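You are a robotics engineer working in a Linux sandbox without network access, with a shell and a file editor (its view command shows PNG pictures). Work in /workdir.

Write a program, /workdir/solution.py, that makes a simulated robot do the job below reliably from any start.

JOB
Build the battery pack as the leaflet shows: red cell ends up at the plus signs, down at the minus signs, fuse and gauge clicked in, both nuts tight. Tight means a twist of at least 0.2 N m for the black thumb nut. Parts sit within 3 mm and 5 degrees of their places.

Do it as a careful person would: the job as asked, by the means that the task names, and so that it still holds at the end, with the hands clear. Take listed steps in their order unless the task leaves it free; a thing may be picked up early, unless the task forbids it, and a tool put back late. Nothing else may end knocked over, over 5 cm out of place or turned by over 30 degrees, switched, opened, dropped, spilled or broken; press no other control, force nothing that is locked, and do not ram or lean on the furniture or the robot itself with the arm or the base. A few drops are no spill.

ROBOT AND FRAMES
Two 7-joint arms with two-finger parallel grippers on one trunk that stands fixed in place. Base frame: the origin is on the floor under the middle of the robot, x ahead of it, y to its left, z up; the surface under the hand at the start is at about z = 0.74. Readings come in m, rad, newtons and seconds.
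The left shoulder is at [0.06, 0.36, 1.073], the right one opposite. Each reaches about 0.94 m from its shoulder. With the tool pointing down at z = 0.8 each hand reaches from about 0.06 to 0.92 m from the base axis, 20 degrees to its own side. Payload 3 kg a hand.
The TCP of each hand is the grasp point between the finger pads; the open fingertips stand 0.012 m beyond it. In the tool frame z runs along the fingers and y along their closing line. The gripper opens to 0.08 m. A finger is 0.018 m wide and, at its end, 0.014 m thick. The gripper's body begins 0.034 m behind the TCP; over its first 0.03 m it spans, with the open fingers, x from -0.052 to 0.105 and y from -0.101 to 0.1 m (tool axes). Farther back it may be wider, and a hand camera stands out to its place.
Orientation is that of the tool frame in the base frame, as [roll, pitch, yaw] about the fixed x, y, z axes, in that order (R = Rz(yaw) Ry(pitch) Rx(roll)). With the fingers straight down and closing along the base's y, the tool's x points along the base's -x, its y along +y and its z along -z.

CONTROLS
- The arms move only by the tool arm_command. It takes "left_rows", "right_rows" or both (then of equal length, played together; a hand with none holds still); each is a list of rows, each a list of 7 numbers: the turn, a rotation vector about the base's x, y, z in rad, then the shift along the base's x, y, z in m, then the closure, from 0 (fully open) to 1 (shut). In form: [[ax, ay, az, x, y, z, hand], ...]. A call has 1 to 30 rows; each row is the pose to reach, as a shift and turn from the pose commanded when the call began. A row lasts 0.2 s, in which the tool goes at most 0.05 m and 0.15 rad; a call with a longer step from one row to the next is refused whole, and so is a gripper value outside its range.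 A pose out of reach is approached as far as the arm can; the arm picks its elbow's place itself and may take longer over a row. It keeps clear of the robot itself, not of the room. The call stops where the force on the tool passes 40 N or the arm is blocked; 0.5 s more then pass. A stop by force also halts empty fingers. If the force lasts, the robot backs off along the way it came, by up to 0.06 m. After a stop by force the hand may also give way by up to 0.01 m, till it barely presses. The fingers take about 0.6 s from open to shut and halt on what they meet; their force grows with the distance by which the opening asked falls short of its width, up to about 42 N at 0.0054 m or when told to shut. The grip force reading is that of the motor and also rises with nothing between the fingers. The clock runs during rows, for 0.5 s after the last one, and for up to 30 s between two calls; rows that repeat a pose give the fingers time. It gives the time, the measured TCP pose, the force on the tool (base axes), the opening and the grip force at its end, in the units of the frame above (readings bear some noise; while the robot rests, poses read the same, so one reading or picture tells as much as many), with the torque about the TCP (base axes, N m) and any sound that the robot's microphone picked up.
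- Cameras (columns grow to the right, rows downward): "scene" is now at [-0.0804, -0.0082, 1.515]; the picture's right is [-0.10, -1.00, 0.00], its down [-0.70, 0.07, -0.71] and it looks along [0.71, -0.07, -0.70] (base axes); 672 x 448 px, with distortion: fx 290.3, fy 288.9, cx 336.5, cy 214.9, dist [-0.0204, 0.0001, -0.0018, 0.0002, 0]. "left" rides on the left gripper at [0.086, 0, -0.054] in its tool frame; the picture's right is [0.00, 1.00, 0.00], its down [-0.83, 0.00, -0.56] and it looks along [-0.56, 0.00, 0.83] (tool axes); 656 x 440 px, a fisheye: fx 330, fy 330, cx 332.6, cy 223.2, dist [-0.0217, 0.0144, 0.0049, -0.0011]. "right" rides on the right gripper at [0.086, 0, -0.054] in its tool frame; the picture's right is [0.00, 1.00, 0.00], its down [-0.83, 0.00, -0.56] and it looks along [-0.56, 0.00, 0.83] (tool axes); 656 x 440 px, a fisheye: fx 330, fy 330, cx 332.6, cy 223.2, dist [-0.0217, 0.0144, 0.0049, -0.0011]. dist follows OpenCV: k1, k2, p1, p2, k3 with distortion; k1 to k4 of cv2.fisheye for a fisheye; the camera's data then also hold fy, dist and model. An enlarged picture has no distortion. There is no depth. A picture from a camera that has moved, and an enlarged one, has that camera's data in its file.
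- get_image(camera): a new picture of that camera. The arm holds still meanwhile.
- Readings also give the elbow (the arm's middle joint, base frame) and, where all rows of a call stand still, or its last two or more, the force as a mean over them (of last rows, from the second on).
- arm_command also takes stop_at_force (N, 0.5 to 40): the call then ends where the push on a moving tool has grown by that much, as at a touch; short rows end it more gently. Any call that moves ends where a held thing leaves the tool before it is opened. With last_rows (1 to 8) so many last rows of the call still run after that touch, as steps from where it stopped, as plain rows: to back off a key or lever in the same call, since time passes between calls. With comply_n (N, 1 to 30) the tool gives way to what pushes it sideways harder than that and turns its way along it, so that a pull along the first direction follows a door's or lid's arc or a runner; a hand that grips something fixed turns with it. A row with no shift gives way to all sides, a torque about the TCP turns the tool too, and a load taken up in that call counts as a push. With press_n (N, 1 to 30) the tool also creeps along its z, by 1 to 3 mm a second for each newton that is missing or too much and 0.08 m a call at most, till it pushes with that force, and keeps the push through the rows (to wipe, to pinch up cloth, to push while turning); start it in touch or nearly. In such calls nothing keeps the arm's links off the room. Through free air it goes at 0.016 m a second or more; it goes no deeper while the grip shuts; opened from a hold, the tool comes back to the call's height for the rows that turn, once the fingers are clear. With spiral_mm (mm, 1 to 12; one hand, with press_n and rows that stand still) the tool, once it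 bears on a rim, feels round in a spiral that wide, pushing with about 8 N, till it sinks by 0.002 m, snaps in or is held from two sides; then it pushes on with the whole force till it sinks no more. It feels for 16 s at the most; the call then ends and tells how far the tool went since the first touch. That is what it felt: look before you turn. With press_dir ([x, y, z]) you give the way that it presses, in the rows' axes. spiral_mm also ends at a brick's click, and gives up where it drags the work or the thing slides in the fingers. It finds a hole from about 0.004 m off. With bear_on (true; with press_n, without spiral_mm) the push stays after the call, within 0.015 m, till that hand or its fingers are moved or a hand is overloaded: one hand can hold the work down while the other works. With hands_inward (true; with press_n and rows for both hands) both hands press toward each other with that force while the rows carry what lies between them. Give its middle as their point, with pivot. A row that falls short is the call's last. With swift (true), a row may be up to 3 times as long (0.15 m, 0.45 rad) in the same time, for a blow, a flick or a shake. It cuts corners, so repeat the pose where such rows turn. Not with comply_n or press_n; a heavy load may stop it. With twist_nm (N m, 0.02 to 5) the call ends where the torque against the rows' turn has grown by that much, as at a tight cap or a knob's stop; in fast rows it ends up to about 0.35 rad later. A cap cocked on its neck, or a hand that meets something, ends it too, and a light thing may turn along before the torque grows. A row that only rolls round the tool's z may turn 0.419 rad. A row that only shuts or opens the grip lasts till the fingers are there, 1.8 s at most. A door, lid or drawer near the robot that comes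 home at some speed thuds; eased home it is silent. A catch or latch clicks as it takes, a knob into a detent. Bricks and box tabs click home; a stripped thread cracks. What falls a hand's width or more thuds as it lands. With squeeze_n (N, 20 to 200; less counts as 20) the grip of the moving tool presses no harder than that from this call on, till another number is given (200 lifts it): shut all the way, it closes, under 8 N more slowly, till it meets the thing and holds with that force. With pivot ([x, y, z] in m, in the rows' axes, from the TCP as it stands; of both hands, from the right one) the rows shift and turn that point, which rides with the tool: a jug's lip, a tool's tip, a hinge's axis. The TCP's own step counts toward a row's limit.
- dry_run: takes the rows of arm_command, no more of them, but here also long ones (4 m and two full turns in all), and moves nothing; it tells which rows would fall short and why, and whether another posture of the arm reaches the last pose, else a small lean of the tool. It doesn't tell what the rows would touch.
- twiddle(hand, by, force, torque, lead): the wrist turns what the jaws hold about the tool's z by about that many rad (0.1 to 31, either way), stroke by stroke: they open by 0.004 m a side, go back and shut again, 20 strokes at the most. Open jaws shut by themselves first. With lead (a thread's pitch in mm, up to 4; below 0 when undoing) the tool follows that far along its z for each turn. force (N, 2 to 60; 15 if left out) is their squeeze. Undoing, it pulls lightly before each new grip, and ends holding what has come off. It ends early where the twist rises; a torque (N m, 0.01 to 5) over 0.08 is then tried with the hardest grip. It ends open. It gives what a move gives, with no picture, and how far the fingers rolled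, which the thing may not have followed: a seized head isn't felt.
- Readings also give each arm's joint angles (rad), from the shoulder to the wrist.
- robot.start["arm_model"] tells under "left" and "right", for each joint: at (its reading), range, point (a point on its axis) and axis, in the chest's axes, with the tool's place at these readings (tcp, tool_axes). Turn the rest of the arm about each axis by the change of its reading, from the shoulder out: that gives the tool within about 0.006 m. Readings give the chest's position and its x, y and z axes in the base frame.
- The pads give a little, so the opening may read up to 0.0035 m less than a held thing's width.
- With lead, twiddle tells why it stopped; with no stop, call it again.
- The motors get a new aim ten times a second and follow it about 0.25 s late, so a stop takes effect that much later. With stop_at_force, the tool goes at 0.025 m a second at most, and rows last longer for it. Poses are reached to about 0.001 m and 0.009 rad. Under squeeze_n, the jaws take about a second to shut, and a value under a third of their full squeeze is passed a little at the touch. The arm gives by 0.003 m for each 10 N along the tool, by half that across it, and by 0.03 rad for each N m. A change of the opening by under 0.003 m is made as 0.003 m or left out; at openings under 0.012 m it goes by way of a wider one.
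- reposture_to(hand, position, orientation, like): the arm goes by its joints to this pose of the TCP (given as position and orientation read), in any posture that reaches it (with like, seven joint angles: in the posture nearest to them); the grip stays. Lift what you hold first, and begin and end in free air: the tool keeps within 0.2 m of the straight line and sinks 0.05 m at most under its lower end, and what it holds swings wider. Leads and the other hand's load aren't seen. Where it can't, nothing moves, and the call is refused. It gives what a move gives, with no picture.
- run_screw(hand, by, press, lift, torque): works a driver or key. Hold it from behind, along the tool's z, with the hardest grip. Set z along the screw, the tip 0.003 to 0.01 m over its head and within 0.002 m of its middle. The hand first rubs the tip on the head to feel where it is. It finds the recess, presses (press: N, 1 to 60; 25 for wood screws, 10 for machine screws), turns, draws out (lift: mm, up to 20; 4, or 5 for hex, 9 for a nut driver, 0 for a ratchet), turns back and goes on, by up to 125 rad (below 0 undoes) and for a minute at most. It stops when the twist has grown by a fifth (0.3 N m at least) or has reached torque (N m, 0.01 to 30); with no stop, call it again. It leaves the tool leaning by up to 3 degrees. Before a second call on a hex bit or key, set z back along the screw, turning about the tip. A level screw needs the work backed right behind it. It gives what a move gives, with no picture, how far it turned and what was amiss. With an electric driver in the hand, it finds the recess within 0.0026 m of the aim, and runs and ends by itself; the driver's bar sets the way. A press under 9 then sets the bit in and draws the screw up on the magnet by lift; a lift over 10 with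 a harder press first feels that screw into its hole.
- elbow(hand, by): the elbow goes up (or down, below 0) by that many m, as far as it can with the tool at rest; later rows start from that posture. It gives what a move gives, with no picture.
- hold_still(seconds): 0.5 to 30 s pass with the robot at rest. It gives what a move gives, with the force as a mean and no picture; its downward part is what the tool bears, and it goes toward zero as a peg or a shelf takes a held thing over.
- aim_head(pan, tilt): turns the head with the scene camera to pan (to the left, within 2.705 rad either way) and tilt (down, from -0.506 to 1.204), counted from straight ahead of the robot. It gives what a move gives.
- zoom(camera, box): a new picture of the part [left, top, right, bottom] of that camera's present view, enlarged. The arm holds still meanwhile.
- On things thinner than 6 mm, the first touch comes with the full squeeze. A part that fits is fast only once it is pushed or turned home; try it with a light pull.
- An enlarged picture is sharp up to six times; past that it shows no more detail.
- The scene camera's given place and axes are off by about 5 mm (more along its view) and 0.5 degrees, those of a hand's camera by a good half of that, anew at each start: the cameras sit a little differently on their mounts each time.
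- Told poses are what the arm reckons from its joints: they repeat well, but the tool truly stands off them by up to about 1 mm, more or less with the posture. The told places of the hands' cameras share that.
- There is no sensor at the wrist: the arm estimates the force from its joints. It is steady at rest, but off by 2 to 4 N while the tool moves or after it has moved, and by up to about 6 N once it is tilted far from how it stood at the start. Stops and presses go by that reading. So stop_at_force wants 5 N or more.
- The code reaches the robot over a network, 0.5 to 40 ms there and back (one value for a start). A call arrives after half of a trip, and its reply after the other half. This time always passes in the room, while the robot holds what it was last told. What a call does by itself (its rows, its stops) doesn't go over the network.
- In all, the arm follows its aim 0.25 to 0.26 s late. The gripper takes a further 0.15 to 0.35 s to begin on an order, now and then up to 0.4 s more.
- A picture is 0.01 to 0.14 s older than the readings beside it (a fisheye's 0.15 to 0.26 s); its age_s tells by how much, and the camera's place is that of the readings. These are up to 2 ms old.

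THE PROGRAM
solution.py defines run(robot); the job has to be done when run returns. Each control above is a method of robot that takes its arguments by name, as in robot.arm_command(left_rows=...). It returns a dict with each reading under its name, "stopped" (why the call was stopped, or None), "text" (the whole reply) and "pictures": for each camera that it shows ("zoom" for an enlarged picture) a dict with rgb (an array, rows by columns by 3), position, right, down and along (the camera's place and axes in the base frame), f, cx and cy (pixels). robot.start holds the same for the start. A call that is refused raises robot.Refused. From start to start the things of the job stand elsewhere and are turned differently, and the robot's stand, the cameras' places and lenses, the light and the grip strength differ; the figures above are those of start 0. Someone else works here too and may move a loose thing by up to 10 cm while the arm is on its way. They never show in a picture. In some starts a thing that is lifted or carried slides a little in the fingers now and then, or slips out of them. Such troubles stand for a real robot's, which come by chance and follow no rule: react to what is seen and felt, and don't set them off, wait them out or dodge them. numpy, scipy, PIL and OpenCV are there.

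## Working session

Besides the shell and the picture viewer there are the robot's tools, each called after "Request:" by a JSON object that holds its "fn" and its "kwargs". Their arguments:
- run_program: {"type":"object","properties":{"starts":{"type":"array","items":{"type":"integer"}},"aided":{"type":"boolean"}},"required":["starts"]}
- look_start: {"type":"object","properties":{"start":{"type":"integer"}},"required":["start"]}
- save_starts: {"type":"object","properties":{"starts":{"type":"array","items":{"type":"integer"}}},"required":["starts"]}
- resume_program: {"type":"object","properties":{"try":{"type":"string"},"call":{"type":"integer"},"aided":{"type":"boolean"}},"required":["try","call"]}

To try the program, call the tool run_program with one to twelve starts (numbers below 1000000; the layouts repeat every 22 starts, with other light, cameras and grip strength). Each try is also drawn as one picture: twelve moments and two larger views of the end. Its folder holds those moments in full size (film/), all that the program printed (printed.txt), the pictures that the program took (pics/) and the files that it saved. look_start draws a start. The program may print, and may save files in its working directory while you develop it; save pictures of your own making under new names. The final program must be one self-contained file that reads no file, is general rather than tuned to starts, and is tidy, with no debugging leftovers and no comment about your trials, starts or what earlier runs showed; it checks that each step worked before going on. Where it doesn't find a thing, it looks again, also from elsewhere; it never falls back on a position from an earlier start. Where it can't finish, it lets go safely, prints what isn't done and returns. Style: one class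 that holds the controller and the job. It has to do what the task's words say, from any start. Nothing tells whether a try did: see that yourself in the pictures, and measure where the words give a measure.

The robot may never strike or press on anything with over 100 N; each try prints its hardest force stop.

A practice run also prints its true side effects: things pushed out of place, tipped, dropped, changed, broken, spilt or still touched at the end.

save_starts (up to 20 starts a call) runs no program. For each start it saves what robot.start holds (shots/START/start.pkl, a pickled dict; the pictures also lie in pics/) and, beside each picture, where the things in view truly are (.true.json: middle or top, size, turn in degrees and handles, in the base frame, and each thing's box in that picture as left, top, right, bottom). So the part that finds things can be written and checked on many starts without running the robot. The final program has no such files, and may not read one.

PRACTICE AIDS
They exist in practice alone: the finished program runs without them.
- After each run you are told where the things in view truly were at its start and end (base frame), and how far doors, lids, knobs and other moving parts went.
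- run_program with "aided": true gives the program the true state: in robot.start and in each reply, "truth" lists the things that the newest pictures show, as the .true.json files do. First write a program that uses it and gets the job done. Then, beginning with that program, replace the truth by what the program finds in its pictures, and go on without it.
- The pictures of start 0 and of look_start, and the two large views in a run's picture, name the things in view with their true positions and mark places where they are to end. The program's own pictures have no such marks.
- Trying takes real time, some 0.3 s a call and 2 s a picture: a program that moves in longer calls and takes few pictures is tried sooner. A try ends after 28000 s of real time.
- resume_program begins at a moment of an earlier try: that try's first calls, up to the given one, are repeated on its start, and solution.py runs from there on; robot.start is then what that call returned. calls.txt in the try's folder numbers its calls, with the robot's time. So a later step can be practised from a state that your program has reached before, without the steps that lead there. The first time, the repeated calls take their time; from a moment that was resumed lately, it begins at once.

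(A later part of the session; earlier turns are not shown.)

```bash
cd /workdir; ls; wc -l src/*; cat src/a_head.py src/b_shapes.py
```

```text
__pycache__
bad0.pkl
bad1.pkl
bak
build.py
d1.py
d2.py
d3.py
dev_tail.py
dimfit.py
dims.py
drop.py
e1.py
e2.py
e3.py
e_1.py
ed.py
ex.py
final_055.py
full.py
g1.py
g2.py
g3.py
h1.py
ik.py
lg.py
lo.sh
lv.py
m0.txt
m1.py
m1.txt
m2.py
m3.py
m4.py
mont.py
o1.py
o2.py
o3.py
o4.py
o5.py
o6.py
o7.py
o8.py
off.py
p1.py
p2.py
p3.py
p4.py
p5.py
p6.py
p7.py
pics
q1.py
q2.py
q3.py
q4.py
q5.py
q6.py
q7.py
q8.py
q9.py
runs
s1.py
shots
solution.py
src
st.py
start0
surveys.pkl
t1.py
t11.py
t12.py
t13.py
t2.py
t3.py
t4.py
t5.py
t6.py
t7.py
t8.py
t9.py
tr.py
tri.py
v
vf.py
vl.py
vp.py
vq.py
vu.py
w1.py
w2.py
w3.py
w4.py
w5.py
w6.py
w7.py
w8.py
w9.py
x1.py
x2.py
x3.py
x4.py
x5.py
x6.py
   203 src/a_head.py
   197 src/b_shapes.py
   420 src/c_robot.py
   155 src/d_vision.py
   342 src/e_survey.py
   146 src/f_plan.py
   179 src/g_handle.py
   178 src/h_plug.py
   223 src/i_job.py
     4 src/z_run.py
  2047 total
"""Builds the battery pack of the leaflet with two arms, guided by shape models of its parts.

The hand cameras find the holder, and then each loose part, by fitting the models' edges to their pictures.
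A part goes to its seat in one or more hops; a hop takes it and puts it on a free spot (a stage), upright
into a foam block or the fuse's stand (a nest), or into the pack (its goal). Each hop ends with a look at
the part, and a part that is not where it should be is looked for and planned for anew.

Places and poses are 4 x 4 frames in the base frame, in m; the kit's measures are given in mm.
"""

from itertools import accumulate, product

import cv2
import numpy as np
from scipy import ndimage
from scipy.optimize import least_squares
from scipy.spatial import ConvexHull, cKDTree
from scipy.spatial.transform import Rotation

MM = 1e-3
DEG = np.pi / 180
X, Y, Z = np.eye(3)
DOWN = np.diag([-1.0, 1.0, -1.0])

# An edge is sought where one of these mixes of log(R, G, B) falls from its inside to its outside.
ANY, DARK, LIGHT, GREEN, YELLOW, WARM, BLUE, TEAL, RED = range(9)
MIXES = np.array([[0, 0, 0], [-.33, -.33, -.33], [.33, .33, .33], [-.6, 1, -.4], [.5, .5, -1],
                  [1, 0, -1], [-1, 0, 1], [-1, 1, 0], [1, -1, 0]], np.float32)


def turn(vector):
    """The rotation matrix of a rotation vector."""
    return Rotation.from_rotvec(vector).as_matrix()


def turn_of(matrix):
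    """The rotation vector of a matrix or a frame."""
    return Rotation.from_matrix(matrix[..., :3, :3]).as_rotvec()


def pose(position=(0, 0, 0), axes=np.eye(3)):
    """One frame, or many if several positions or axes are given."""
    result = np.zeros(np.broadcast_shapes(np.shape(position)[:-1], np.shape(axes)[:-2]) + (4, 4))
    result[..., :3, :3], result[..., :3, 3], result[..., 3, 3] = axes, position, 1
    return result


def spun(degrees):
    """Frames turned about z."""
    return pose(axes=turn(np.multiply.outer(np.multiply(degrees, DEG), Z)))


def inverse(frame):
    return pose(-frame[:3, :3].T @ frame[:3, 3], frame[:3, :3].T)


def carry(frame, points):
    """Points given in one frame, or in each of many, as seen from outside it."""
    if frame.ndim == 2:
        return points @ frame[:3, :3].T + frame[:3, 3]
    return points @ frame[:, :3, :3].transpose(0, 2, 1) + frame[:, None, :3, 3]


def shifted(frame, shift):
    return pose(frame[..., :3, 3] + shift, frame[..., :3, :3])


def nudged(frame, change, about=None):
    """The frame shifted by change[:3] and turned by change[3:], at its own origin or in the frame about."""
    about = pose(frame[:3, 3]) if about is None else about
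    return about @ pose(change[:3], turn(change[3:])) @ inverse(about) @ frame


def spreads(values):
    """Shifts in mm and turns in degrees, three of each by turns, in m and rad."""
    return np.multiply(values, np.resize(np.repeat([MM, DEG], 3), len(values)))


def unit(vectors):
    return vectors / (np.linalg.norm(vectors, axis=-1, keepdims=True) + 1e-12)


def oblong(length, width, z, at=(0, 0), radius=0.0):
    """A level rectangle with round corners, counterclockwise, in mm."""
    points = []
    for quarter, corner in enumerate([(1, 1), (-1, 1), (-1, -1), (1, -1)]):
        middle = np.add(at, np.multiply(corner, (length / 2 - radius, width / 2 - radius)))
        for angle in (quarter + np.linspace(0, 1, 4 if radius else 1)) * np.pi / 2:
            points.append([*(middle + radius * np.array([np.cos(angle), np.sin(angle)])), z])
    return np.array(points)


def circle(diameter, z, at=(0, 0), sides=32):
    angle = np.arange(sides) * 2 * np.pi / sides
    return np.stack([at[0] + diameter / 2 * np.cos(angle), at[1] + diameter / 2 * np.sin(angle),
                     np.full(sides, z)], 1)


def block(length, width, low, high, at=(0, 0), radius=0.0, bevel=0.0):
    """The corners of an upright box with round or bevelled edges."""
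    inner = (length - 2 * bevel, width - 2 * bevel)
    rings = [oblong(*inner, z, at, radius) for z in (low, high)]
    if bevel:
        rings += [oblong(*size, z, at) for z in (low + bevel, high - bevel)
                  for size in ((length, inner[1]), (inner[0], width))]
    return np.vstack(rings)


def rod(diameter, low, high, at=(0, 0), sides=32):
    """The corners of an upright cylinder."""
    return np.vstack([circle(diameter, z, at, sides) for z in (low, high)])


def upright(loop, y):
    """A level loop stood up on the wall at y, facing away from the origin."""
    stood = np.stack([loop[:, 0], np.full(len(loop), y), loop[:, 1]], 1)
    return stood if y < 0 else stood[::-1]


def girth(points):
    """The middle one of the three extents of these points, from mm to m."""
    return np.median(np.ptp(points, axis=0)) * MM


def shape(solids, marks=(), bands=(), spacing=2.0):
    """A model from convex solids (corners, outline mix, crease mix), flat marks (loop, mix)
    and the edges of bands round its z axis (loop, the way out of the band, mix)."""
    planes, corners, lines = [], [], []
    for points, rim, crease in solids:
        hull = ConvexHull(points)
        planes.append(np.unique(hull.equations.round(6), axis=0) * [1, 1, 1, MM])
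        corners.append(points[hull.vertices] * MM)
        for face, neighbours in enumerate(hull.neighbors):
            for skipped, other in enumerate(neighbours):
                one, two = hull.equations[face, :3], hull.equations[other, :3]
                if other > face and one @ two < 0.9999 and rim is not None:
                    start, end = points[np.delete(hull.simplices[face], skipped)]
                    sharp = crease is not None and one @ two < 0.5
                    lines.append((start, end, one, two, one + two, rim, crease if sharp else -1, girth(points)))
    for loop, mix in marks:
        following = np.roll(loop, -1, axis=0)
        normal = unit(np.cross(loop, following).sum(0))
        lines += [(start, end, normal, normal, np.cross(end - start, normal), -1, mix, girth(loop))
                  for start, end in zip(loop, following)]
    for loop, out, mix in bands:
        for start, end in zip(loop, np.roll(loop, -1, axis=0)):
            normal = unit((start + end) * [1, 1, 0])
            lines.append((start, end, normal, normal, out, -1, mix, girth(loop)))
    samples = []
    for start, end, *rest in lines:
        length = np.linalg.norm(end - start)
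        count = max(1, round(length / spacing))
        samples += [((start + (end - start) * (k + 0.5) / count) * MM, (end - start) / length, *rest,
                     length / count / spacing) for k in range(count)]
    names = ("point", "tangent", "face1", "face2", "out", "rim", "crease", "girth", "weight")
    model = {name: np.array(column) for name, column in zip(names, zip(*samples))}
    return dict(model, planes=planes, corners=corners, extent=np.vstack(corners))


def fluted(model, count, depth):
    """The model with a groove of this depth in each of the sides of its first solid, whose outline is dark."""
    points, planes = model["point"], model["planes"][0]
    wave = abs(np.cos(count / 2 * np.arctan2(points[:, 1], points[:, 0]))) ** 3 * (model["rim"] == DARK)
    points -= depth * MM * wave[:, None] * unit(points * [1, 1, 0])
    planes[:, 3] += 1.1 * depth * MM * np.linalg.norm(planes[:, :2], axis=1)
    return model


def skin(solids, spacing):
    """Points spread over the surfaces of convex solids (corners in m), their corners among them."""
    points = [np.vstack(solids)]
    for corners in solids:
        for a, b, c in corners[ConvexHull(corners).simplices]:
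            count = int(2 * max(np.linalg.norm(side) for side in (b - a, c - a, c - b)) / spacing) + 1
            one, two = (share.ravel() / count for share in np.indices((count + 1, count + 1)))
            points.append((a + one[:, None] * (b - a) + two[:, None] * (c - a))[one + two <= 1.001])
    points = np.vstack(points)
    first = np.unique(np.floor(points / spacing), axis=0, return_index=True)[1]
    return points[np.union1d(first, np.arange(sum(map(len, solids))))]


def widened(heights, reach):
    """A map of heights in which all is wider by so many cells."""
    return cv2.dilate(heights, cv2.getStructuringElement(cv2.MORPH_ELLIPSE, (2 * reach + 1,) * 2))


def attitude(swing, yaw):
    """Tool axes: straight down with that yaw, then leant by the level rotation vector swing."""
    return turn(swing) @ turn(np.multiply.outer(yaw, Z)) @ DOWN


def swing_and_yaw(tool):
    """The inverse of attitude."""
    across = np.cross(-Z, tool[:3, 2])
    swing = unit(across) * np.arctan2(np.linalg.norm(across), -tool[2, 2])
    level = turn(-swing) @ tool[:3, :3] @ DOWN
    return swing, np.arctan2(level[1, 0], level[0, 0])


def wrapped(angle):
    return (angle + np.pi) % (2 * np.pi) - np.pi


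# The kit, in mm. In each part's own frame x points right and y back as the leaflet shows it, z up.
POSTS = [(-62, 0), (62, 0)]
PEGS = [(-24, 0), (24, 0)]
PLUS_SLOTS = [(x, y) for x in (-36, 12) for y in (12, -12)]
MINUS_SLOTS = [(x, y) for x in (-12, 36) for y in (12, -12)]
FOAMS = [(x, y) for x in (-173, -227, -281, -335) for y in (-125, -63)]
FOAM_TOP = 22
FUSE_STAND = (165, -36.3, 9.4)
FUSE_SOCKET, GAUGE_SOCKET, SOCKET_TOP = (-34, -10), (34, -11), 10.6
SOCKETS = dict(fuse=FUSE_SOCKET, gauge=GAUGE_SOCKET)
PINS = [(2.54 * k, 3) for k in range(-3, 4)] + [(-7.62, -3), (-5.08, -3)]
BLADES = [(-4.6, 0), (4.6, 0)]
MAT_TOP = 0.748
WALL = 0.65      # the hands stay within so many m to the right of the holder, as the table ends at a wall
FLIPPED, ON_BACK, ON_FRONT = (pose(axes=turn(X * angle * DEG)) for angle in (180, -90, 90))
FACES = np.array([pose(), FLIPPED, ON_BACK, ON_FRONT, ON_BACK @ spun(90), ON_BACK @ spun(-90)])
SEATS = dict(holder=0, cell=38.4, frame=59.5, link=71, board=80.6, fuse=91.2, gauge=91.2, hood=78.5, nut=110.5)
STEPS = [("holder", "holder", [(0, 0)], pose()),
         ("cells with the red end up", "cell", PLUS_SLOTS, pose()),
         ("cells with the red end down", "cell", MINUS_SLOTS, FLIPPED),
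         ("frame", "frame", [(0, 0)], pose()), ("link plates", "link", PEGS, pose()),
         ("board", "board", [(0, 0)], pose()), ("fuse", "fuse", [FUSE_SOCKET], pose()),
         ("gauge", "gauge", [GAUGE_SOCKET], pose()), ("hood", "hood", [(0, 0)], pose()),
         ("thumb nuts", "nut", POSTS, pose())]
LOPSIDED = ("holder", "board", "hood")   # these look much the same, but are not, when turned end for end
FASTENERS = ("fuse", "gauge", "nut")     # these are home only once they have clicked or are tight
THREAD = 6.2     # how far a nut runs down its post, at 1 mm a turn

STROKE = 90      # by how many degrees a nut is turned with one grip
ARC = np.linspace(0, STROKE, 13)
PLAY = 8 * MM    # by how much the jaws open wider than what they take
HOP = 3.0        # the cost of setting a part down on the way, against those of grips and postures
ROUGH = 2.5      # the cost of a grip in which the part may turn

# The hand, in mm in the tool's frame; a finger as it stands when shut.
CAMERA_AXES = np.array([[0, 1, 0], [-0.83, 0, -0.56], [-0.56, 0, 0.83]])
FINGER = [np.vstack([oblong(13, 14, 12, (0, 7)), block(18, 14, -6, 9.5, (0, 7))]),
          np.vstack([oblong(18, 6, -6, (0, 11)), block(21, 15.5, -37, -27, (0, 18.75))])]
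PALM = [np.vstack([oblong(34, 180, -35), oblong(42, 204, -46), oblong(64, 204, -103)]),
        block(20, 30, -78, -44, (-42, 0)), block(24, 22, -21, 1) @ CAMERA_AXES + [86, 0, -54],
        np.vstack([oblong(9, 10, -61, (85, 0)), oblong(9, 10, -84, (28, 0))]),
        rod(100, -160, -103, sides=12), rod(150, -260, -170, sides=12)]
REACH = 0.7194   # from the shoulder to the wrist at full stretch
# The wrist and the forearm as balls of this radius, at so many m along the wrist's hinge and along the forearm.
BALL, BALLS = 0.05, np.array([(0, 0), (0.04, 0), (0.08, 0), (0.08, -0.06), (0.08, -0.12), (0, -0.12)])


def make_models():
    """The shapes of the kit's parts and of the things that stand round them."""
    holder = shape(
        [(block(150, 64, 0, 6, radius=4), None, None), (block(104, 56, 6, 38, radius=5), DARK, ANY),
         (block(16, 15.6, 6, 15.5, (66, -20), bevel=1), YELLOW, None)]
        + [(rod(10.9, 6, 59, at, 24), DARK, ANY) for at in POSTS]
        + [(np.vstack([rod(5.8, 59, 115, at, 24), circle(3, 117, at, 24)]), ANY, None) for at in POSTS],
        [(circle(19, 38, at), DARK) for at in PLUS_SLOTS + MINUS_SLOTS]
        + [(upright(oblong(17.2, 17.3, 0, (x, 23.8), 2), -28), mix)
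           for slots, mix in ((PLUS_SLOTS, RED), (MINUS_SLOTS, LIGHT)) for x, _ in slots[::2]])
    mat = shape([(block(768, 329, -8, 0, (0, -25), 8), None, None)],
                [(oblong(762.7, 323.4, 0, (0, -25), 6), YELLOW), (oblong(757.8, 317.8, 0, (0, -25), 4), BLUE)],
                spacing=10)
    stand = shape([(block(27, 14, -9, 0, radius=0.8), WARM, None)], [(oblong(6.1, 1.7, 0, at), DARK) for at in BLADES],
                  spacing=1)
    rails = shape([(block(30, 16, 0, 9.4, (232, -36)), WARM, None)]
                  + [(block(6.3, 40, 0, 8, (x, -120)), WARM, None) for x in (191, 281)])
    foam = shape([(block(27.8, 27.8, 0, FOAM_TOP, radius=3), WARM, LIGHT)], [(circle(19.5, FOAM_TOP), DARK)],
                 spacing=1.5)
    cell = shape([(np.vstack([rod(18.4, -31.8, 31.3), rod(17, -32.5, 32)]), TEAL, None)],
                 [(circle(15.2, 32), RED), (circle(7.4, 32.05, sides=16), BLUE), (circle(14, -32.5)[::-1], RED)],
                 [(circle(18.41, 26), Z, RED), (circle(18.41, 21), -Z, RED)])
    frame = shape(
        [(block(144, 54, 0, 10, radius=4.7), ANY, LIGHT)] + [(rod(14, 10, 21, at, 24), ANY, None) for at in POSTS]
        + [(np.vstack([block(7, 7, 10, 17.5, at), oblong(4, 4, 20.2, at)]), ANY, None) for at in PEGS],
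        [(circle(19.6, 10, at), ANY) for at in PLUS_SLOTS + MINUS_SLOTS]
        + [(circle(7, 21, at, 16), DARK) for at in POSTS])
    link = shape([(block(43, 43, 0, 1.5, radius=6), WARM, None), (block(18, 18, 1.5, 9.5, radius=2), ANY, ANY)],
                 [(oblong(7.7, 7.7, 9.5), DARK)], spacing=1.5)
    board = shape(
        [(block(140, 50, 0, 1.6, radius=3), GREEN, None), (block(22, 30, 1.6, 14.6), ANY, None),
         (block(24, 11.1, 1.6, SOCKET_TOP, FUSE_SOCKET, 1), DARK, ANY),
         (block(28, 13, 1.6, SOCKET_TOP, GAUGE_SOCKET, 1), DARK, ANY)],
        [(circle(14.1, 1.6, at), WARM) for at in POSTS] + [(circle(6.9, 1.6, at, 16), BLUE) for at in POSTS]
        + [(oblong(5.9, 1.4, SOCKET_TOP, np.add(FUSE_SOCKET, at)), DARK) for at in BLADES]
        + [(oblong(1.4, 1.4, SOCKET_TOP, np.add(GAUGE_SOCKET, at)), DARK) for at in PINS])
    fuse = shape([(block(18.3, 4.5, 0, 10.2, bevel=0.3), BLUE, None),
                  (block(19.3, 5.3, 9.6, 12.4, bevel=0.5), BLUE, None)]
                 + [(block(5.25, 0.7, -7, 0.3, at), ANY, None) for at in BLADES],
                 [(oblong(1.5, 1.6, 12.45, (x, 0)), WARM) for x in (7.2, -7.2)], spacing=0.8)
    case = np.vstack([oblong(28 - 2 * inset, 12.9 - 2 * inset, z, radius=0.3 if inset else 0.9)
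                      for inset, z in ((1.2, 0), (0, 1.2), (0, 11.7), (1.2, 12.9))])
    gauge = shape([(case, DARK, None)] + [(block(0.8, 0.8, -6.9, 0.3, at), ANY, None) for at in PINS],
                  [(oblong(3.9, 8.2, 13.1, (5 * k - 10, 0)), mix)
                   for k, mix in enumerate((RED, WARM, GREEN, GREEN, GREEN))], spacing=1.2)
    hood = shape([(block(148, 58, 0, 32, radius=4), YELLOW, ANY)],
                 [(circle(6.8, 32, at, 16), DARK) for at in POSTS]
                 + [(oblong(55.8, 29.8, 32, (-16, 0)), DARK), (oblong(29.6, 13.7, 32, (34, -11), 1.5), DARK)])
    lobes = circle(1, 0, sides=72) * np.resize(23.45 - 1.15 * np.cos(np.arange(6) * np.pi / 3), (72, 1)) + 17.1 * Z
    knob = carry(spun(15), np.vstack([rod(26.25, 6.5, 16.1, sides=12), circle(24.6, 17.1, sides=12)]))
    nut = fluted(shape([(knob, DARK, None), (rod(15, 0, 6.5), WARM, None)], [(lobes, ANY)], spacing=1.1), 12, 0.7)
    lean = turn(X * 62 * DEG).T
    leaflet = shape([(np.vstack([oblong(420, 297, 0, (0, 148.5)) @ lean, oblong(420, 170, -2, (0, 86))]), LIGHT, None)],
                    [(oblong(133, 52.5, 0.1, (127.5, 45.8), 3) @ lean, YELLOW),
                     (oblong(50, 26.5, 0.1, (113, 44.8)) @ lean, DARK)], spacing=6)
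    socket = shape([(block(26, 12, -9, 0), DARK, ANY)], spacing=1.5)
    return dict(leaflet=leaflet, holder=holder, mat=mat, stand=stand, rails=rails, foam=foam, socket=socket, cell=cell,
                frame=frame, link=link, board=board, fuse=fuse, gauge=gauge, hood=hood, nut=nut)


def pinches(point, closing, width, leans, cost=0.0, up=Z, lifts=(0,), rolls=(0,), sides=(1, -1)):
    """Ways to hold a part, as (tool frame in the part's frame, width, cost).

    The pads close along closing, centred over point, their lowest corners level with it or lifts higher."""
    result = []
    for lift, lean, roll, side in product(lifts, leans, rolls, sides):
        along = turn(side * closing * lean * DEG) @ -up
        axes = np.stack([np.cross(side * closing, along), side * closing, along], 1) @ turn(X * roll * DEG)
        pad = np.vstack([oblong(size, width + 4, z - 3) for size, z in ((13, 12), (18, 9.5))]) @ axes.T
        centre = point + up * (lift - (pad @ up).min()) - 3 * axes[:, 2]
        result.append((pose(centre * MM, axes), width * MM,
                       cost + 0.3 * lift + 0.4 * (lean / 30) ** 2 + (roll / 8) ** 2))
    return result


def snatches(corners, up, low, leans, rolls=(0,), angles=range(0, 180, 15)):
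    """Rough ways to hold these corners from any side, good enough to move a part to a better place."""
    result = []
    for angle in angles:
        closing = turn(up * angle * DEG) @ X
        across = np.cross(up, closing)
        reach = corners @ closing
        ends = [(corners[abs(reach - end) < 1.5] @ across).mean() for end in (reach.min(), reach.max())]
        point = closing * (reach.min() + reach.max()) / 2 + across * np.mean(ends) + up * low
        skew = min(abs(ends[0] - ends[1]) / np.ptp(reach), 1)
        result += pinches(point, closing, np.ptp(reach), leans, 3 * skew, up, rolls=rolls)
    return result


def make_kinds(models):
    """For each kind of part: how many there are, its symmetry, the ways it rests, its colours,
    the things that are of a like colour, and its grips."""
    leans = (0, 7, -7, 14, -14, 22, -22, 30, -30, 38, -38, 46, -46)
    steep = (0, 15, -15, 30, -30, 40, -40, 45, -45, 50, -50)
    level, dark = [pose()], (0, -0.5, -0.5)
    darks = ("holder", "board", "hood", "nut", "gauge", "leaflet")
    warms = ("link", "hood", "foam", "stand", "rails", "leaflet")
    return dict(
        holder=dict(
            count=1, turns=1, rests=level, colours=[(dark, 0.45, 0.3)], like=darks,
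            firm=[grip for at in POSTS for grip in pinches((*at, 92), X, 5.8, leans[:7])],
            touch=[grip for closing in spun(np.arange(-40, 41, 10))[:, :3, 1]
                   for grip in pinches((0, 0, 42), closing, 0, leans[:7])]),
        hood=dict(
            count=1, turns=1, rests=level, colours=[((0.5, 0.5, -1), 0.8, 0.4)], like=("link", "leaflet"),
            firm=[grip for x in (0, 20, -20, 38, -38, 55, -55)
                  for grip in pinches((x, 0, 18), Y, 58, leans, abs(x) / 50)],
            rough=[grip for roll in (6, 12, 17)
                   for grip in pinches((0, 0, 3 + roll / 4), Y, 58 + roll / 3, steep[:5], rolls=(roll, -roll))]),
        board=dict(
            count=1, turns=1, rests=level, colours=[((-0.6, 1, -0.4), 0.14, 0.25)], like=("cell",),
            firm=pinches((0, 0, 3.5), Y, 30, leans) + pinches((0, 6, 5), X, 22, leans, 2)
            + [grip for x in (30, -30, 50, -50) for grip in pinches((x, 0, -3), Y, 50, leans, 2 + abs(x) / 50)]),
        frame=dict(
            count=1, turns=2, rests=level, colours=[((1, 0, 0), 0.3, 0.35)], like=warms,
            firm=[grip for x in (0, 20, 40, 58) for grip in pinches((x, 0, 2.5), Y, 54, leans, x / 50)]
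            + [grip for closing in (X, Y) for grip in pinches((24, 0, 11), closing, 7, leans, 3)]),
        cell=dict(
            count=8, turns=24, rests=[pose(), FLIPPED], stands=level + list(spun(np.arange(0, 360, 45)) @ ON_BACK),
            nests=[(32.5, pose()), (32.5, FLIPPED)],
            lifts=(22, 25, 29), colours=[((-1, 1, 0), 0.12, 0.1)], like=("cell", "board"),
            firm=[grip for up in (Z, -Z) for lean in leans
                  for grip in pinches(up * (12.5 - abs(lean) / 12), Y, 18.4, [lean], up=up, sides=[1])],
            weak=[grip for z in (15, -15) for grip in pinches((-7, 0, z), Y, 18.4, (38, -38, 45, -45), up=X)],
            rough=[grip for z, skew in product(range(-28, 29, 2), range(-16, 17, 4))
                   for grip in pinches((-6, 0, z), turn(X * skew * DEG) @ Y, 18.4 + abs(skew) / 4,
                                       (0,) if skew else (0, 20, -20), (z / 22) ** 2 + abs(skew) / 8, X)]),
        link=dict(
            count=2, turns=4, rests=level, colours=[((1, 0, -1), 0.6, 0.35)], like=warms,
            firm=pinches((0, 0, 2.7), Y, 18, leans, lifts=(0, 2), sides=[1]),
            rough=snatches(models["link"]["corners"][1] / MM, Z, 2.5, range(-48, 49, 6), (0, 8, -8),
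                           range(0, 90, 15))),
        fuse=dict(
            count=1, turns=2, rests=[ON_FRONT, ON_BACK], colours=[((-1, 0, 1), 0.25, 0.25)], like=("cell",),
            firm=pinches((0, 0, 2.5), Y, 5, leans[:9], sides=[1]),
            weak=pinches(9 * Z - 1.7 * Y, X, 18.6, np.outer((1, -1), (0, 15, 30, 34, 40, 46, 50, 53)).ravel(), up=Y),
            rough=snatches(np.vstack(models["fuse"]["corners"][:2]) / MM, Y, -1.7, leans[5:],
                           angles=range(-45, 46, 15))),
        nut=dict(
            count=2, turns=12, rests=level, colours=[(dark, 0.45, 0.5)], like=darks,
            firm=pinches((0, 0, 4), Y, 25.2, leans, sides=[1])),
        gauge=dict(
            count=1, turns=1, rests=[ON_FRONT], stands=[ON_FRONT, ON_BACK], nests=[(FOAM_TOP, pose())],
            colours=[(dark, 0.45, 0.45), ((0.7, 0.3, -1), 0.75, 0.03)], like=darks,
            firm=pinches((0, 0, 3), Y, 13, leans[:9]),
            weak=[grip for up in (Y, -Y) for grip in pinches(13 * Z - 5 * up, X, 28, steep, up=up, lifts=(0, 2, 4))],
            rough=[grip for up in (Y, -Y) for low in (-5, -1)
                   for grip in snatches(models["gauge"]["extent"] / MM, up, low, steep[:7])]))
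```

```bash
cd /workdir; cat src/g_handle.py
```

```text
    # ------------------------------------------------------------ taking and placing

    def lower(self, hand, goal, step=2.5 * MM, force=7):
        """Moves gently to a pose unless something is touched; returns how far above it the tool is then."""
        self.glide(hand, goal, step, stop_at_force=force)
        return self.tool(hand)[2, 3] - goal[2, 3]

    def press(self, hand, force, rows=3, **options):
        """Pushes straight down with this force."""
        self.play(hand, [self.aim[hand]] * rows, press_n=force, press_dir=[0, 0, -1], **options)
        self.aim[hand] = shifted(self.aim[hand], -0.3 * MM * force * Z)

    def rise(self, hand, height):
        self.glide(hand, shifted(self.aim[hand], height * Z), 0.015, rest=2)
        self.settle(hand)

    def apart(self, kind, one, other):
        """How far two places of a part are from each other, in m and degrees, its symmetry aside."""
        turned = one @ self.kinds[kind]["spins"]
        angle = np.linalg.norm(turn_of(turned[:, :3, :3] @ other[:3, :3].T), axis=1).min()
        if kind in ("cell", "nut"):
            angle = np.arccos(np.clip(one[:3, 2] @ other[:3, 2], -1, 1))
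        return np.linalg.norm(self.middle(kind, one) - self.middle(kind, other)), angle / DEG

    def forget(self, part):
        """Strikes out a part that is not where it was thought to be, and looks for it."""
        self.parts = [other for other in self.parts if other is not part]
        self.seek(self.middle(part["kind"], part["place"]) * [1, 1, 0] + MAT_TOP * Z)

    def take(self, hop):
        """Looks at the part from just above and grips it; returns whether it is in the hand."""
        part, hand = hop["part"], hop["hand"]
        kind, opening = part["kind"], hop["width"] + PLAY
        grip = inverse(part["place"]) @ hop["take"]
        height = max(0.035, 0.014 - self.gap(self.relief()[5], hop["take"], self.finger_points(opening)))
        self.travel(hand, shifted(hop["take"], height * Z), opening)
        view = self.snap(hand, self.middle(kind, part["place"]), self.kinds[kind]["radius"] + 0.012)
        place, match = self.examine(kind, part["place"], [view], part, coloured=False)
        if match < 0.7:
            looser = self.examine(kind, part["place"], [view], part, coloured=False, freely=True)
            place, match = looser if looser[1] > match + 0.15 else (place, match)
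        if kind in LOPSIDED:
            reverse = self.examine(kind, place @ spun(180), [view], part, coloured=False)
            place, match = reverse if reverse[1] > match + 0.03 else (place, match)
        if match < 0.4:
            self.forget(part)
            return False
        moved, turned = self.apart(kind, place, part["place"])
        part["place"] = place = self.settled(kind, place) if kind == "nut" else place
        if moved > 5 * MM or turned > 6:
            return False
        tool = place @ grip
        self.glide(hand, shifted(tool, height * Z))
        feel = 1.5 * MM * (kind == "fuse" and abs(place[2, 2]) < 0.5)
        self.lower(hand, shifted(tool, 4 * MM * Z), 4 * MM)
        short = self.lower(hand, shifted(tool, -feel * Z), MM, 5)
        if short < 3.5 * MM + feel:
            if feel:
                self.glide(hand, shifted(self.tool(hand), 0.7 * MM * Z))
            offset = inverse(tool) @ self.tool(hand)
            self.set_jaws(hand, 0)
            least = max(2 * MM, hop["width"] * (0.4 if hop["rough"] else 1) - 4.5 * MM)
            if least < self.opening(hand) < hop["width"] + 2 * MM:
                self.held[hand] = (part, grip @ pose(offset[:3, 3] * [1, 0, 1], turn(turn_of(offset) * Y)))
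                return True
            self.set_jaws(hand, opening)
        part["failed"].append(hop["take"])
        self.rise(hand, height)
        return False

    def check_grip(self, hand, view, rough):
        """Measures how the held part sits between the fingers."""
        part, grip = self.held[hand]
        model, tool = self.models[part["kind"]], view["tool"]
        others, expected = self.around(tool[:3, 3], part), tool @ inverse(grip)
        spread, about = (4, 2, 4, 10, 10, 15) if rough else (3, 1, 3, 1, 5, 1), tool
        pitches, asides = (0, 12, -12, 25, -25), (0, 2.5, -2.5)
        if part["kind"] == "nut" and not rough:     # it lies flat on both pads, and can only slide down
            spread, about = (0.4, 1, 3, 0.02, 0.02, 0.02), pose(tool[:3, 3], attitude(0 * X, swing_and_yaw(tool)[1]))
            pitches = asides = (0,)
        best = (None, 0.0)
        for pitch, slide, aside in product(pitches, (0, -2, 2, 5, 10), asides):
            if best[1] < (0.5 if pitch else 0.7) and not (pitch and aside):
                guess = nudged(expected, spreads((aside, 0, slide, 0, pitch, 0)), about)
                place, share = self.fit(model, guess, [view], others, spread, 3, about)
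                change = inverse(place) @ expected
                share -= 0.3 * np.linalg.norm(turn_of(change)) + 15 * np.linalg.norm(change[:3, 3]) * (not rough)
                best = max(best, (place, share), key=lambda found: found[1])
        if best[1] < 0.3 or self.opening(hand) < 2 * MM:
            raise RuntimeError(f"the {part['kind']} is not held as it should be")
        self.held[hand] = (part, inverse(best[0]) @ tool)

    def hover(self, hand, place, aside=0.0, rough=False):
        """Takes the held part to just above all that stands round a place, and checks the grip there.

        Returns a picture of both, and the height."""
        part, grip = self.held[hand]
        facts, relief = self.kinds[part["kind"]], self.relief([part])
        height = max(0.0, -self.gap(relief[14], place, facts["skin"])) + 0.009
        over = shifted(place, height * Z - aside * self.holder[:3, 1])
        self.travel(hand, over @ grip)
        middle = (self.middle(part["kind"], over) + place[:3, 3]) / 2
        view = self.snap(hand, middle, facts["radius"] + 0.02 + height / 3)
        self.check_grip(hand, view, rough)
        return view, height

    def drift(self, hand, view, support, near):
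        """The small motion that takes a support (model, place) to where the picture shows it."""
        part, grip = self.held[hand]
        others = [item for item in self.around(near, part) if item[0] is not support[0]]
        others.append((self.models[part["kind"]], view["tool"] @ inverse(grip)))
        place, share = self.fit(*support, [view], others, (1.5, 1.5, 1, 0.2, 0.2, 0.4), 3, pose(near))
        return place @ inverse(support[1]) if share > 0.35 else pose()

    def let_go(self, hand, opening):
        """Opens the jaws; what they held stays where it is."""
        if self.held[hand]:
            part, grip = self.held[hand]
            part["place"], self.held[hand] = self.tool(hand) @ inverse(grip), None
        self.set_jaws(hand, opening)

    def set_down(self, hand, place, rough):
        """Lowers the held part until it touches the mat at a place."""
        view, height = self.hover(hand, place, rough=rough)
        tool = shifted(view["tool"], -height * Z) if rough else place @ self.held[hand][1]
        self.glide(hand, shifted(tool, height * Z), 0.02, rest=1)
        self.lower(hand, shifted(tool, -4 * MM * Z), 1.5 * MM, 5)

    def rub_in(self, hand, holder):
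        """Presses on the holder with shut fingertips and circles, so that it drops between its corner stops."""
        cost, tools = (values[list(self.SIDES).index(hand), 0]
                       for values in self.taking(holder, self.kinds["holder"]["touch"], self.relief()))
        if not np.isfinite(cost.min()):
            raise RuntimeError(f"the {hand} hand can't press on the holder")
        self.rise(hand, 0.045)
        self.travel(hand, shifted(tools[cost.argmin()], 0.07 * Z))
        self.set_jaws(hand, 0)
        self.glide(hand, shifted(tools[cost.argmin()], 0.01 * Z), stop_at_force=7)
        self.lower(hand, shifted(tools[cost.argmin()], -0.01 * Z), 1.5 * MM, 5)
        radii = np.interp(np.arange(30), (0, 12, 20, 29), (1, 3, 3, 0)) * MM
        self.play(hand, shifted(self.aim[hand], radii[:, None] * spun(np.arange(30) * 45)[:, :3, 0]),
                  press_n=7, press_dir=[0, 0, -1], stop_at_force=15)
        self.rise(hand, 0.01)

    def park(self, hand):
        """Sets the held part down on a free spot of the mat, as it hangs in the fingers, and lets go."""
        part, grip = self.held[hand]
        relief, hanging = self.relief([part]), inverse(self.holder) @ self.tool(hand) @ inverse(grip)
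        rests = spun(np.arange(0, 360, 360 / min(12, self.kinds[part["kind"]]["turns"]))) @ pose(axes=hanging[:3, :3])
        tools = self.clearings(part["kind"], rests, relief) @ grip
        tools = np.concatenate([shifted(tools, lift * MM * Z) for lift in (3, 8, 16)])
        cost = (sum(self.strain(hand, shifted(tools, up * Z), relief) for up in (0, 0.04)) + 300 * tools[:, 2, 3]
                + self.crowding(relief, tools, np.full(len(tools), self.opening(hand) + PLAY)))
        if not np.isfinite(cost).any():
            raise RuntimeError(f"there is no room to set the {part['kind']} down")
        self.travel(hand, shifted(tools[cost.argmin()], 0.03 * Z))
        self.lower(hand, shifted(tools[cost.argmin()], -0.02 * Z), 2 * MM, 5)
        self.let_go(hand, self.opening(hand) + PLAY)

    def put(self, hand, place, support):
        """Lowers the held part to a place on or in its support (model, place), feeling for it if need be."""
        kind = self.held[hand][0]["kind"]
        for _ in range(4):
            view, height = self.hover(hand, place, 0.055 * (self.kinds[kind]["radius"] > 0.05))
            tool = self.drift(hand, view, support, place[:3, 3]) @ place @ self.held[hand][1]
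            self.glide(hand, shifted(tool, height * Z), 0.02, rest=1)
            self.settle(hand)
            for _ in range(3):
                if self.lower(hand, tool, 1.2 * MM if kind == "gauge" else 2.5 * MM) < 2 * MM:
                    return
                before = self.tool(hand)
                self.press(hand, 8, spiral_mm=3)
                if self.tool(hand)[2, 3] < tool[2, 3] + 2 * MM:
                    return
                if before[2, 3] - self.tool(hand)[2, 3] < 3 * MM:
                    break
                tool[:2, 3] = self.tool(hand)[:2, 3]
        raise RuntimeError(f"the {kind} does not go in")
```

```bash
cd /workdir; cat src/f_plan.py
```

```text
    # ------------------------------------------------------------ planning hops

    def handling(self, kind, grips, places, relief, rise=0.05, sweep=0):
        """What it costs to hold a part at each place, and the tool's pose there, by hand, place and grip.

        With sweep, the hand must be able to turn the part through that many degrees there."""
        spins = spun(np.arange(0, 360, 15)) if sweep else self.kinds[kind]["spins"]
        tools = places[:, None, None] @ spins @ grips["frames"][:, None]
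        cost = np.full((2,) + tools.shape[:3], np.inf)
        down = tools[..., 2, 2] < -0.55
        for side, hand in enumerate(self.SIDES):
            cost[side][down] = np.maximum(*(self.strain(hand, shifted(tools[down], up * Z), relief)
                                            for up in (0, rise)))
        some = np.isfinite(cost).any(0)
        openings = np.broadcast_to(grips["widths"][:, None] + PLAY, some.shape)
        cost[:, some] += self.crowding(relief, tools[some], openings[some])
        cost = ndimage.maximum_filter1d(cost, 1 + sweep // 15, mode="wrap")
        place, grip = np.indices(tools.shape[:2])
        return cost.min(-1), tools[place, grip, cost.argmin(-1)]

    def taking(self, part, grips, relief):
        """Like handling, where the part lies; what has failed before costs more."""
        cost, tools = self.handling(part["kind"], grips, part["place"][None], relief)
        for tool in part["failed"]:
            cost += 2 * np.exp(-np.linalg.norm(tools - tool, axis=(-2, -1)) / 0.3)
        return cost + grips["costs"], tools

    def clearings(self, kind, rests, relief, count=8):
        """Free places on the mat, clear of the holder's own, where a part can rest in one of these ways."""
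        facts = self.kinds[kind]
        turns = self.holder @ spun(np.arange(0, 360 / facts["turns"], 30))
        level = np.uint8(abs(relief[0] - self.holder[2, 3]) < 1.5 * MM)
        grid = np.mgrid[-360:361:10, -170:121:10, 0:1].reshape(3, -1).T * MM
        spots = carry(self.holder, grid[(abs(grid[:, 0]) > 0.13) | (grid[:, 1] < -0.07)])
        room = self.height(cv2.distanceTransform(level, cv2.DIST_L2, 5), spots) * MM
        score = np.minimum(room, facts["radius"] + 0.04) - 0.12 * np.linalg.norm(spots[:, :2] - (0.62, 0), axis=1)
        chosen = []
        for _ in range(count):
            chosen.append(spots[score.argmax()])
            score[np.linalg.norm(spots - chosen[-1], axis=1) < 0.17 / np.sqrt(count)] = -1
        places = np.concatenate([
            pose(np.array(chosen)[:, None] - carry(rest, self.models[kind]["extent"])[:, 2].min() * Z,
                 (turns @ rest)[:, :3, :3]).reshape(-1, 4, 4) for rest in rests])
        on_mat = (self.height(self.floor, carry(places, facts["skin"])) > self.holder[2, 3] - 2 * MM).all(1)
        apart = (abs(carry(inverse(self.holder) @ places, facts["skin"])[..., :2]) > (0.085, 0.042)).any(2).all(1)
        free = self.gap(relief[5 if kind == "holder" else 14], places, facts["skin"]) > -1.5 * MM
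        return places[on_mat & apart & free]

    def nests(self, kind, relief):
        """Places in the foam blocks or the fuse's stand where a part stays upright, each with a cost."""
        if kind == "fuse":
            return [(self.spot(*FUSE_STAND) @ pose(-4 * MM * Z, turn(X * tilt * DEG)) @ pose(7 * MM * Z), abs(tilt) / 4)
                    for tilt in (0, 3, -3, 6, -6)]
        facts = self.kinds[kind]
        empty = [at for at in FOAMS if self.height(relief[14], self.spot(*at)[:3, 3]) < self.holder[2, 3] + 0.024]
        return [(self.spot(*at, z) @ turned @ rest, 0) for (z, rest), at, turned
                in product(facts.get("nests", ()), empty, spun(np.arange(0, 360 / facts["turns"], 30)))]

    def askew(self, kind, places):
        """By how many degrees a part at each of these places is tilted from the nearest of its proper rests."""
        facts = self.kinds[kind]
        ups = (np.array(facts["rests"] + facts.get("stands", []))[:, None] @ facts["spins"])[..., 2, :3]
        return np.arccos(np.clip((places[..., 2, :3] @ ups.reshape(-1, 3).T).max(-1), -1, 1)) / DEG

    def grabs(self, part):
        """Rough grips across and along a part, whichever way round it lies."""
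        kind, axes = part["kind"], pose(axes=part["place"][:3, :3])
        corners, level = carry(axes, self.models[kind]["extent"]) / MM, self.middle(kind, axes)[2] / MM
        angle = cv2.minAreaRect(np.float32(corners[:, :2]))[2]
        return self.sift(kind, [(inverse(axes) @ frame, width, cost + 0.2 * abs(depth - 5))
                                for depth in (8, 5, 3, 1) for frame, width, cost in snatches(
                                    corners, Z, level - depth, (0, 15, -15, 30, -30, 40, -40, 48, -48),
                                    angles=(angle, angle + 90))])

    def turn_over(self, part):
        """A hop that lays a fallen part on a free spot, as nearly the right way up as the hand can turn it."""
        kind, relief, grips = part["kind"], self.relief([part]), self.grabs(part)
        first, takes = self.taking(part, grips, relief)
        spots = np.unique(self.clearings(kind, [pose()], relief)[:, :2, 3], axis=0)
        yaws, leans = np.mgrid[-180:180:30, -54:55:9].reshape(2, -1) * DEG
        attitudes = pose(axes=turn(np.outer(yaws, Z)) @ turn(np.outer(leans, Y)) @ DOWN)
        options = []
        for side, _, grip in zip(*np.nonzero(np.isfinite(first))):
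            hand, hold = list(self.SIDES)[side], inverse(part["place"]) @ takes[side, 0, grip]
            places = attitudes @ inverse(hold)
            tilts = self.askew(kind, places)
            places, tilts = places[tilts < tilts.min() + 12], tilts[tilts < tilts.min() + 12]
            lowest = carry(places, self.models[kind]["extent"])[..., 2].min(1)
            for spot, drop in product(spots[::2], (0, 0.007, 0.015, 0.025)):
                stages = shifted(places, np.append(spot, self.holder[2, 3] + drop) - np.outer(lowest, Z))
                costs = sum(self.strain(hand, shifted(stages @ hold, up * Z), relief) for up in (0, 0.05))
                costs += first[side, 0, grip] + np.maximum(0, tilts - 10) / 3 + 150 * drop
                options += [(cost, hand, grip, hold, stage) for cost, stage in zip(costs, stages) if cost < np.inf]
        for cost, hand, grip, hold, stage in sorted(options, key=lambda option: option[0])[:8000]:
            if self.crowding(relief, (stage @ hold)[None], grips["widths"][[grip]] + PLAY)[0] < np.inf:
                return dict(part=part, hand=hand, width=grips["widths"][grip], rough=True, cost=cost + 4 * HOP,
                            take=part["place"] @ hold, place=stage, purpose="stage")
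        return None

    def cheapest(self, part, grips, taking, putting, extra, purposes, rough=False):
        """The best hop among these ways to take a part and to put it down, which cost that much extra."""
        (first, takes), (second, puts) = taking, putting
        total = first + second + extra
        side, place, grip = np.unravel_index(total.argmin(), total.shape)
        take, put = takes[side, 0, grip], puts[side, place, grip]
        return dict(part=part, hand=list(self.SIDES)[side], width=grips["widths"][grip], rough=rough, cost=total.min(),
                    take=take, place=put @ inverse(take) @ part["place"], purpose=purposes[place])

    def stagings(self, part, relief, taking, ends, aside):
        """The best hops to a place on the way, given what it costs to end the way with each hand and grip."""
        kind, facts = part["kind"], self.kinds[part["kind"]]
        count = 900 if kind == "holder" else 24 if aside else 8
        clearings = self.clearings(kind, facts.get("stands", facts["rests"]), relief, count)
        priced = [(place, float(kind == "cell")) for place in clearings] + self.nests(kind, relief)
        if not priced:
            return []
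        stages, prices = map(np.array, zip(*priced))
        purposes = np.where(np.arange(len(stages)) < len(clearings), "stage", "nest")
        grips, onward = facts["grips"], np.full((len(stages), 1), np.inf)
        putting = self.handling(kind, grips, stages, relief)
        for _ in range(3):
            ending = np.concatenate([ends, putting[0] + onward], 1).min(1, keepdims=True)
            onward = (HOP + prices + (putting[0] + grips["costs"] + ending).min((0, 2)))[:, None]
        if aside:
            onward = np.where(aside(stages)[:, None], np.minimum(onward, 30), np.inf)
        hops = [self.cheapest(part, grips, taking, putting, onward, purposes)]
        if "rough" in facts and taking[0].min() > ROUGH:
            best = np.argsort(self.taking(part, facts["rough"], relief)[0].min((0, 1)))[:60]
            grips, onward[purposes == "nest"] = {name: column[best] for name, column in facts["rough"].items()}, np.inf
            hops.append(self.cheapest(part, grips, self.taking(part, grips, relief),
                                      self.handling(kind, grips, stages, relief), onward + ROUGH, purposes, True))
        return hops

    def plan(self, part, goals, penalties, aside=None):
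        """The best next hop of a part on its way to one of the goals; None if there is no way.

        With aside, which tells the places that may be used, the hop ends on a stage in any case."""
        kind, grips, relief = part["kind"], self.kinds[part["kind"]]["grips"], self.relief([part])
        taking = self.taking(part, grips, relief)
        putting = self.handling(kind, grips, goals, relief, *((0.036, STROKE) if kind == "nut" else (0.07, 0)))
        extra = penalties[:, None] + np.where(grips["weak"], np.inf, 0)
        hops = [] if aside else [self.cheapest(part, grips, taking, putting, extra, ["goal"] * len(goals))]
        if aside or hops[0]["cost"] > HOP:
            hops += self.stagings(part, relief, taking, putting[0] + extra, aside)
        return min((hop for hop in hops if hop["cost"] < np.inf), key=lambda hop: hop["cost"], default=None)
```

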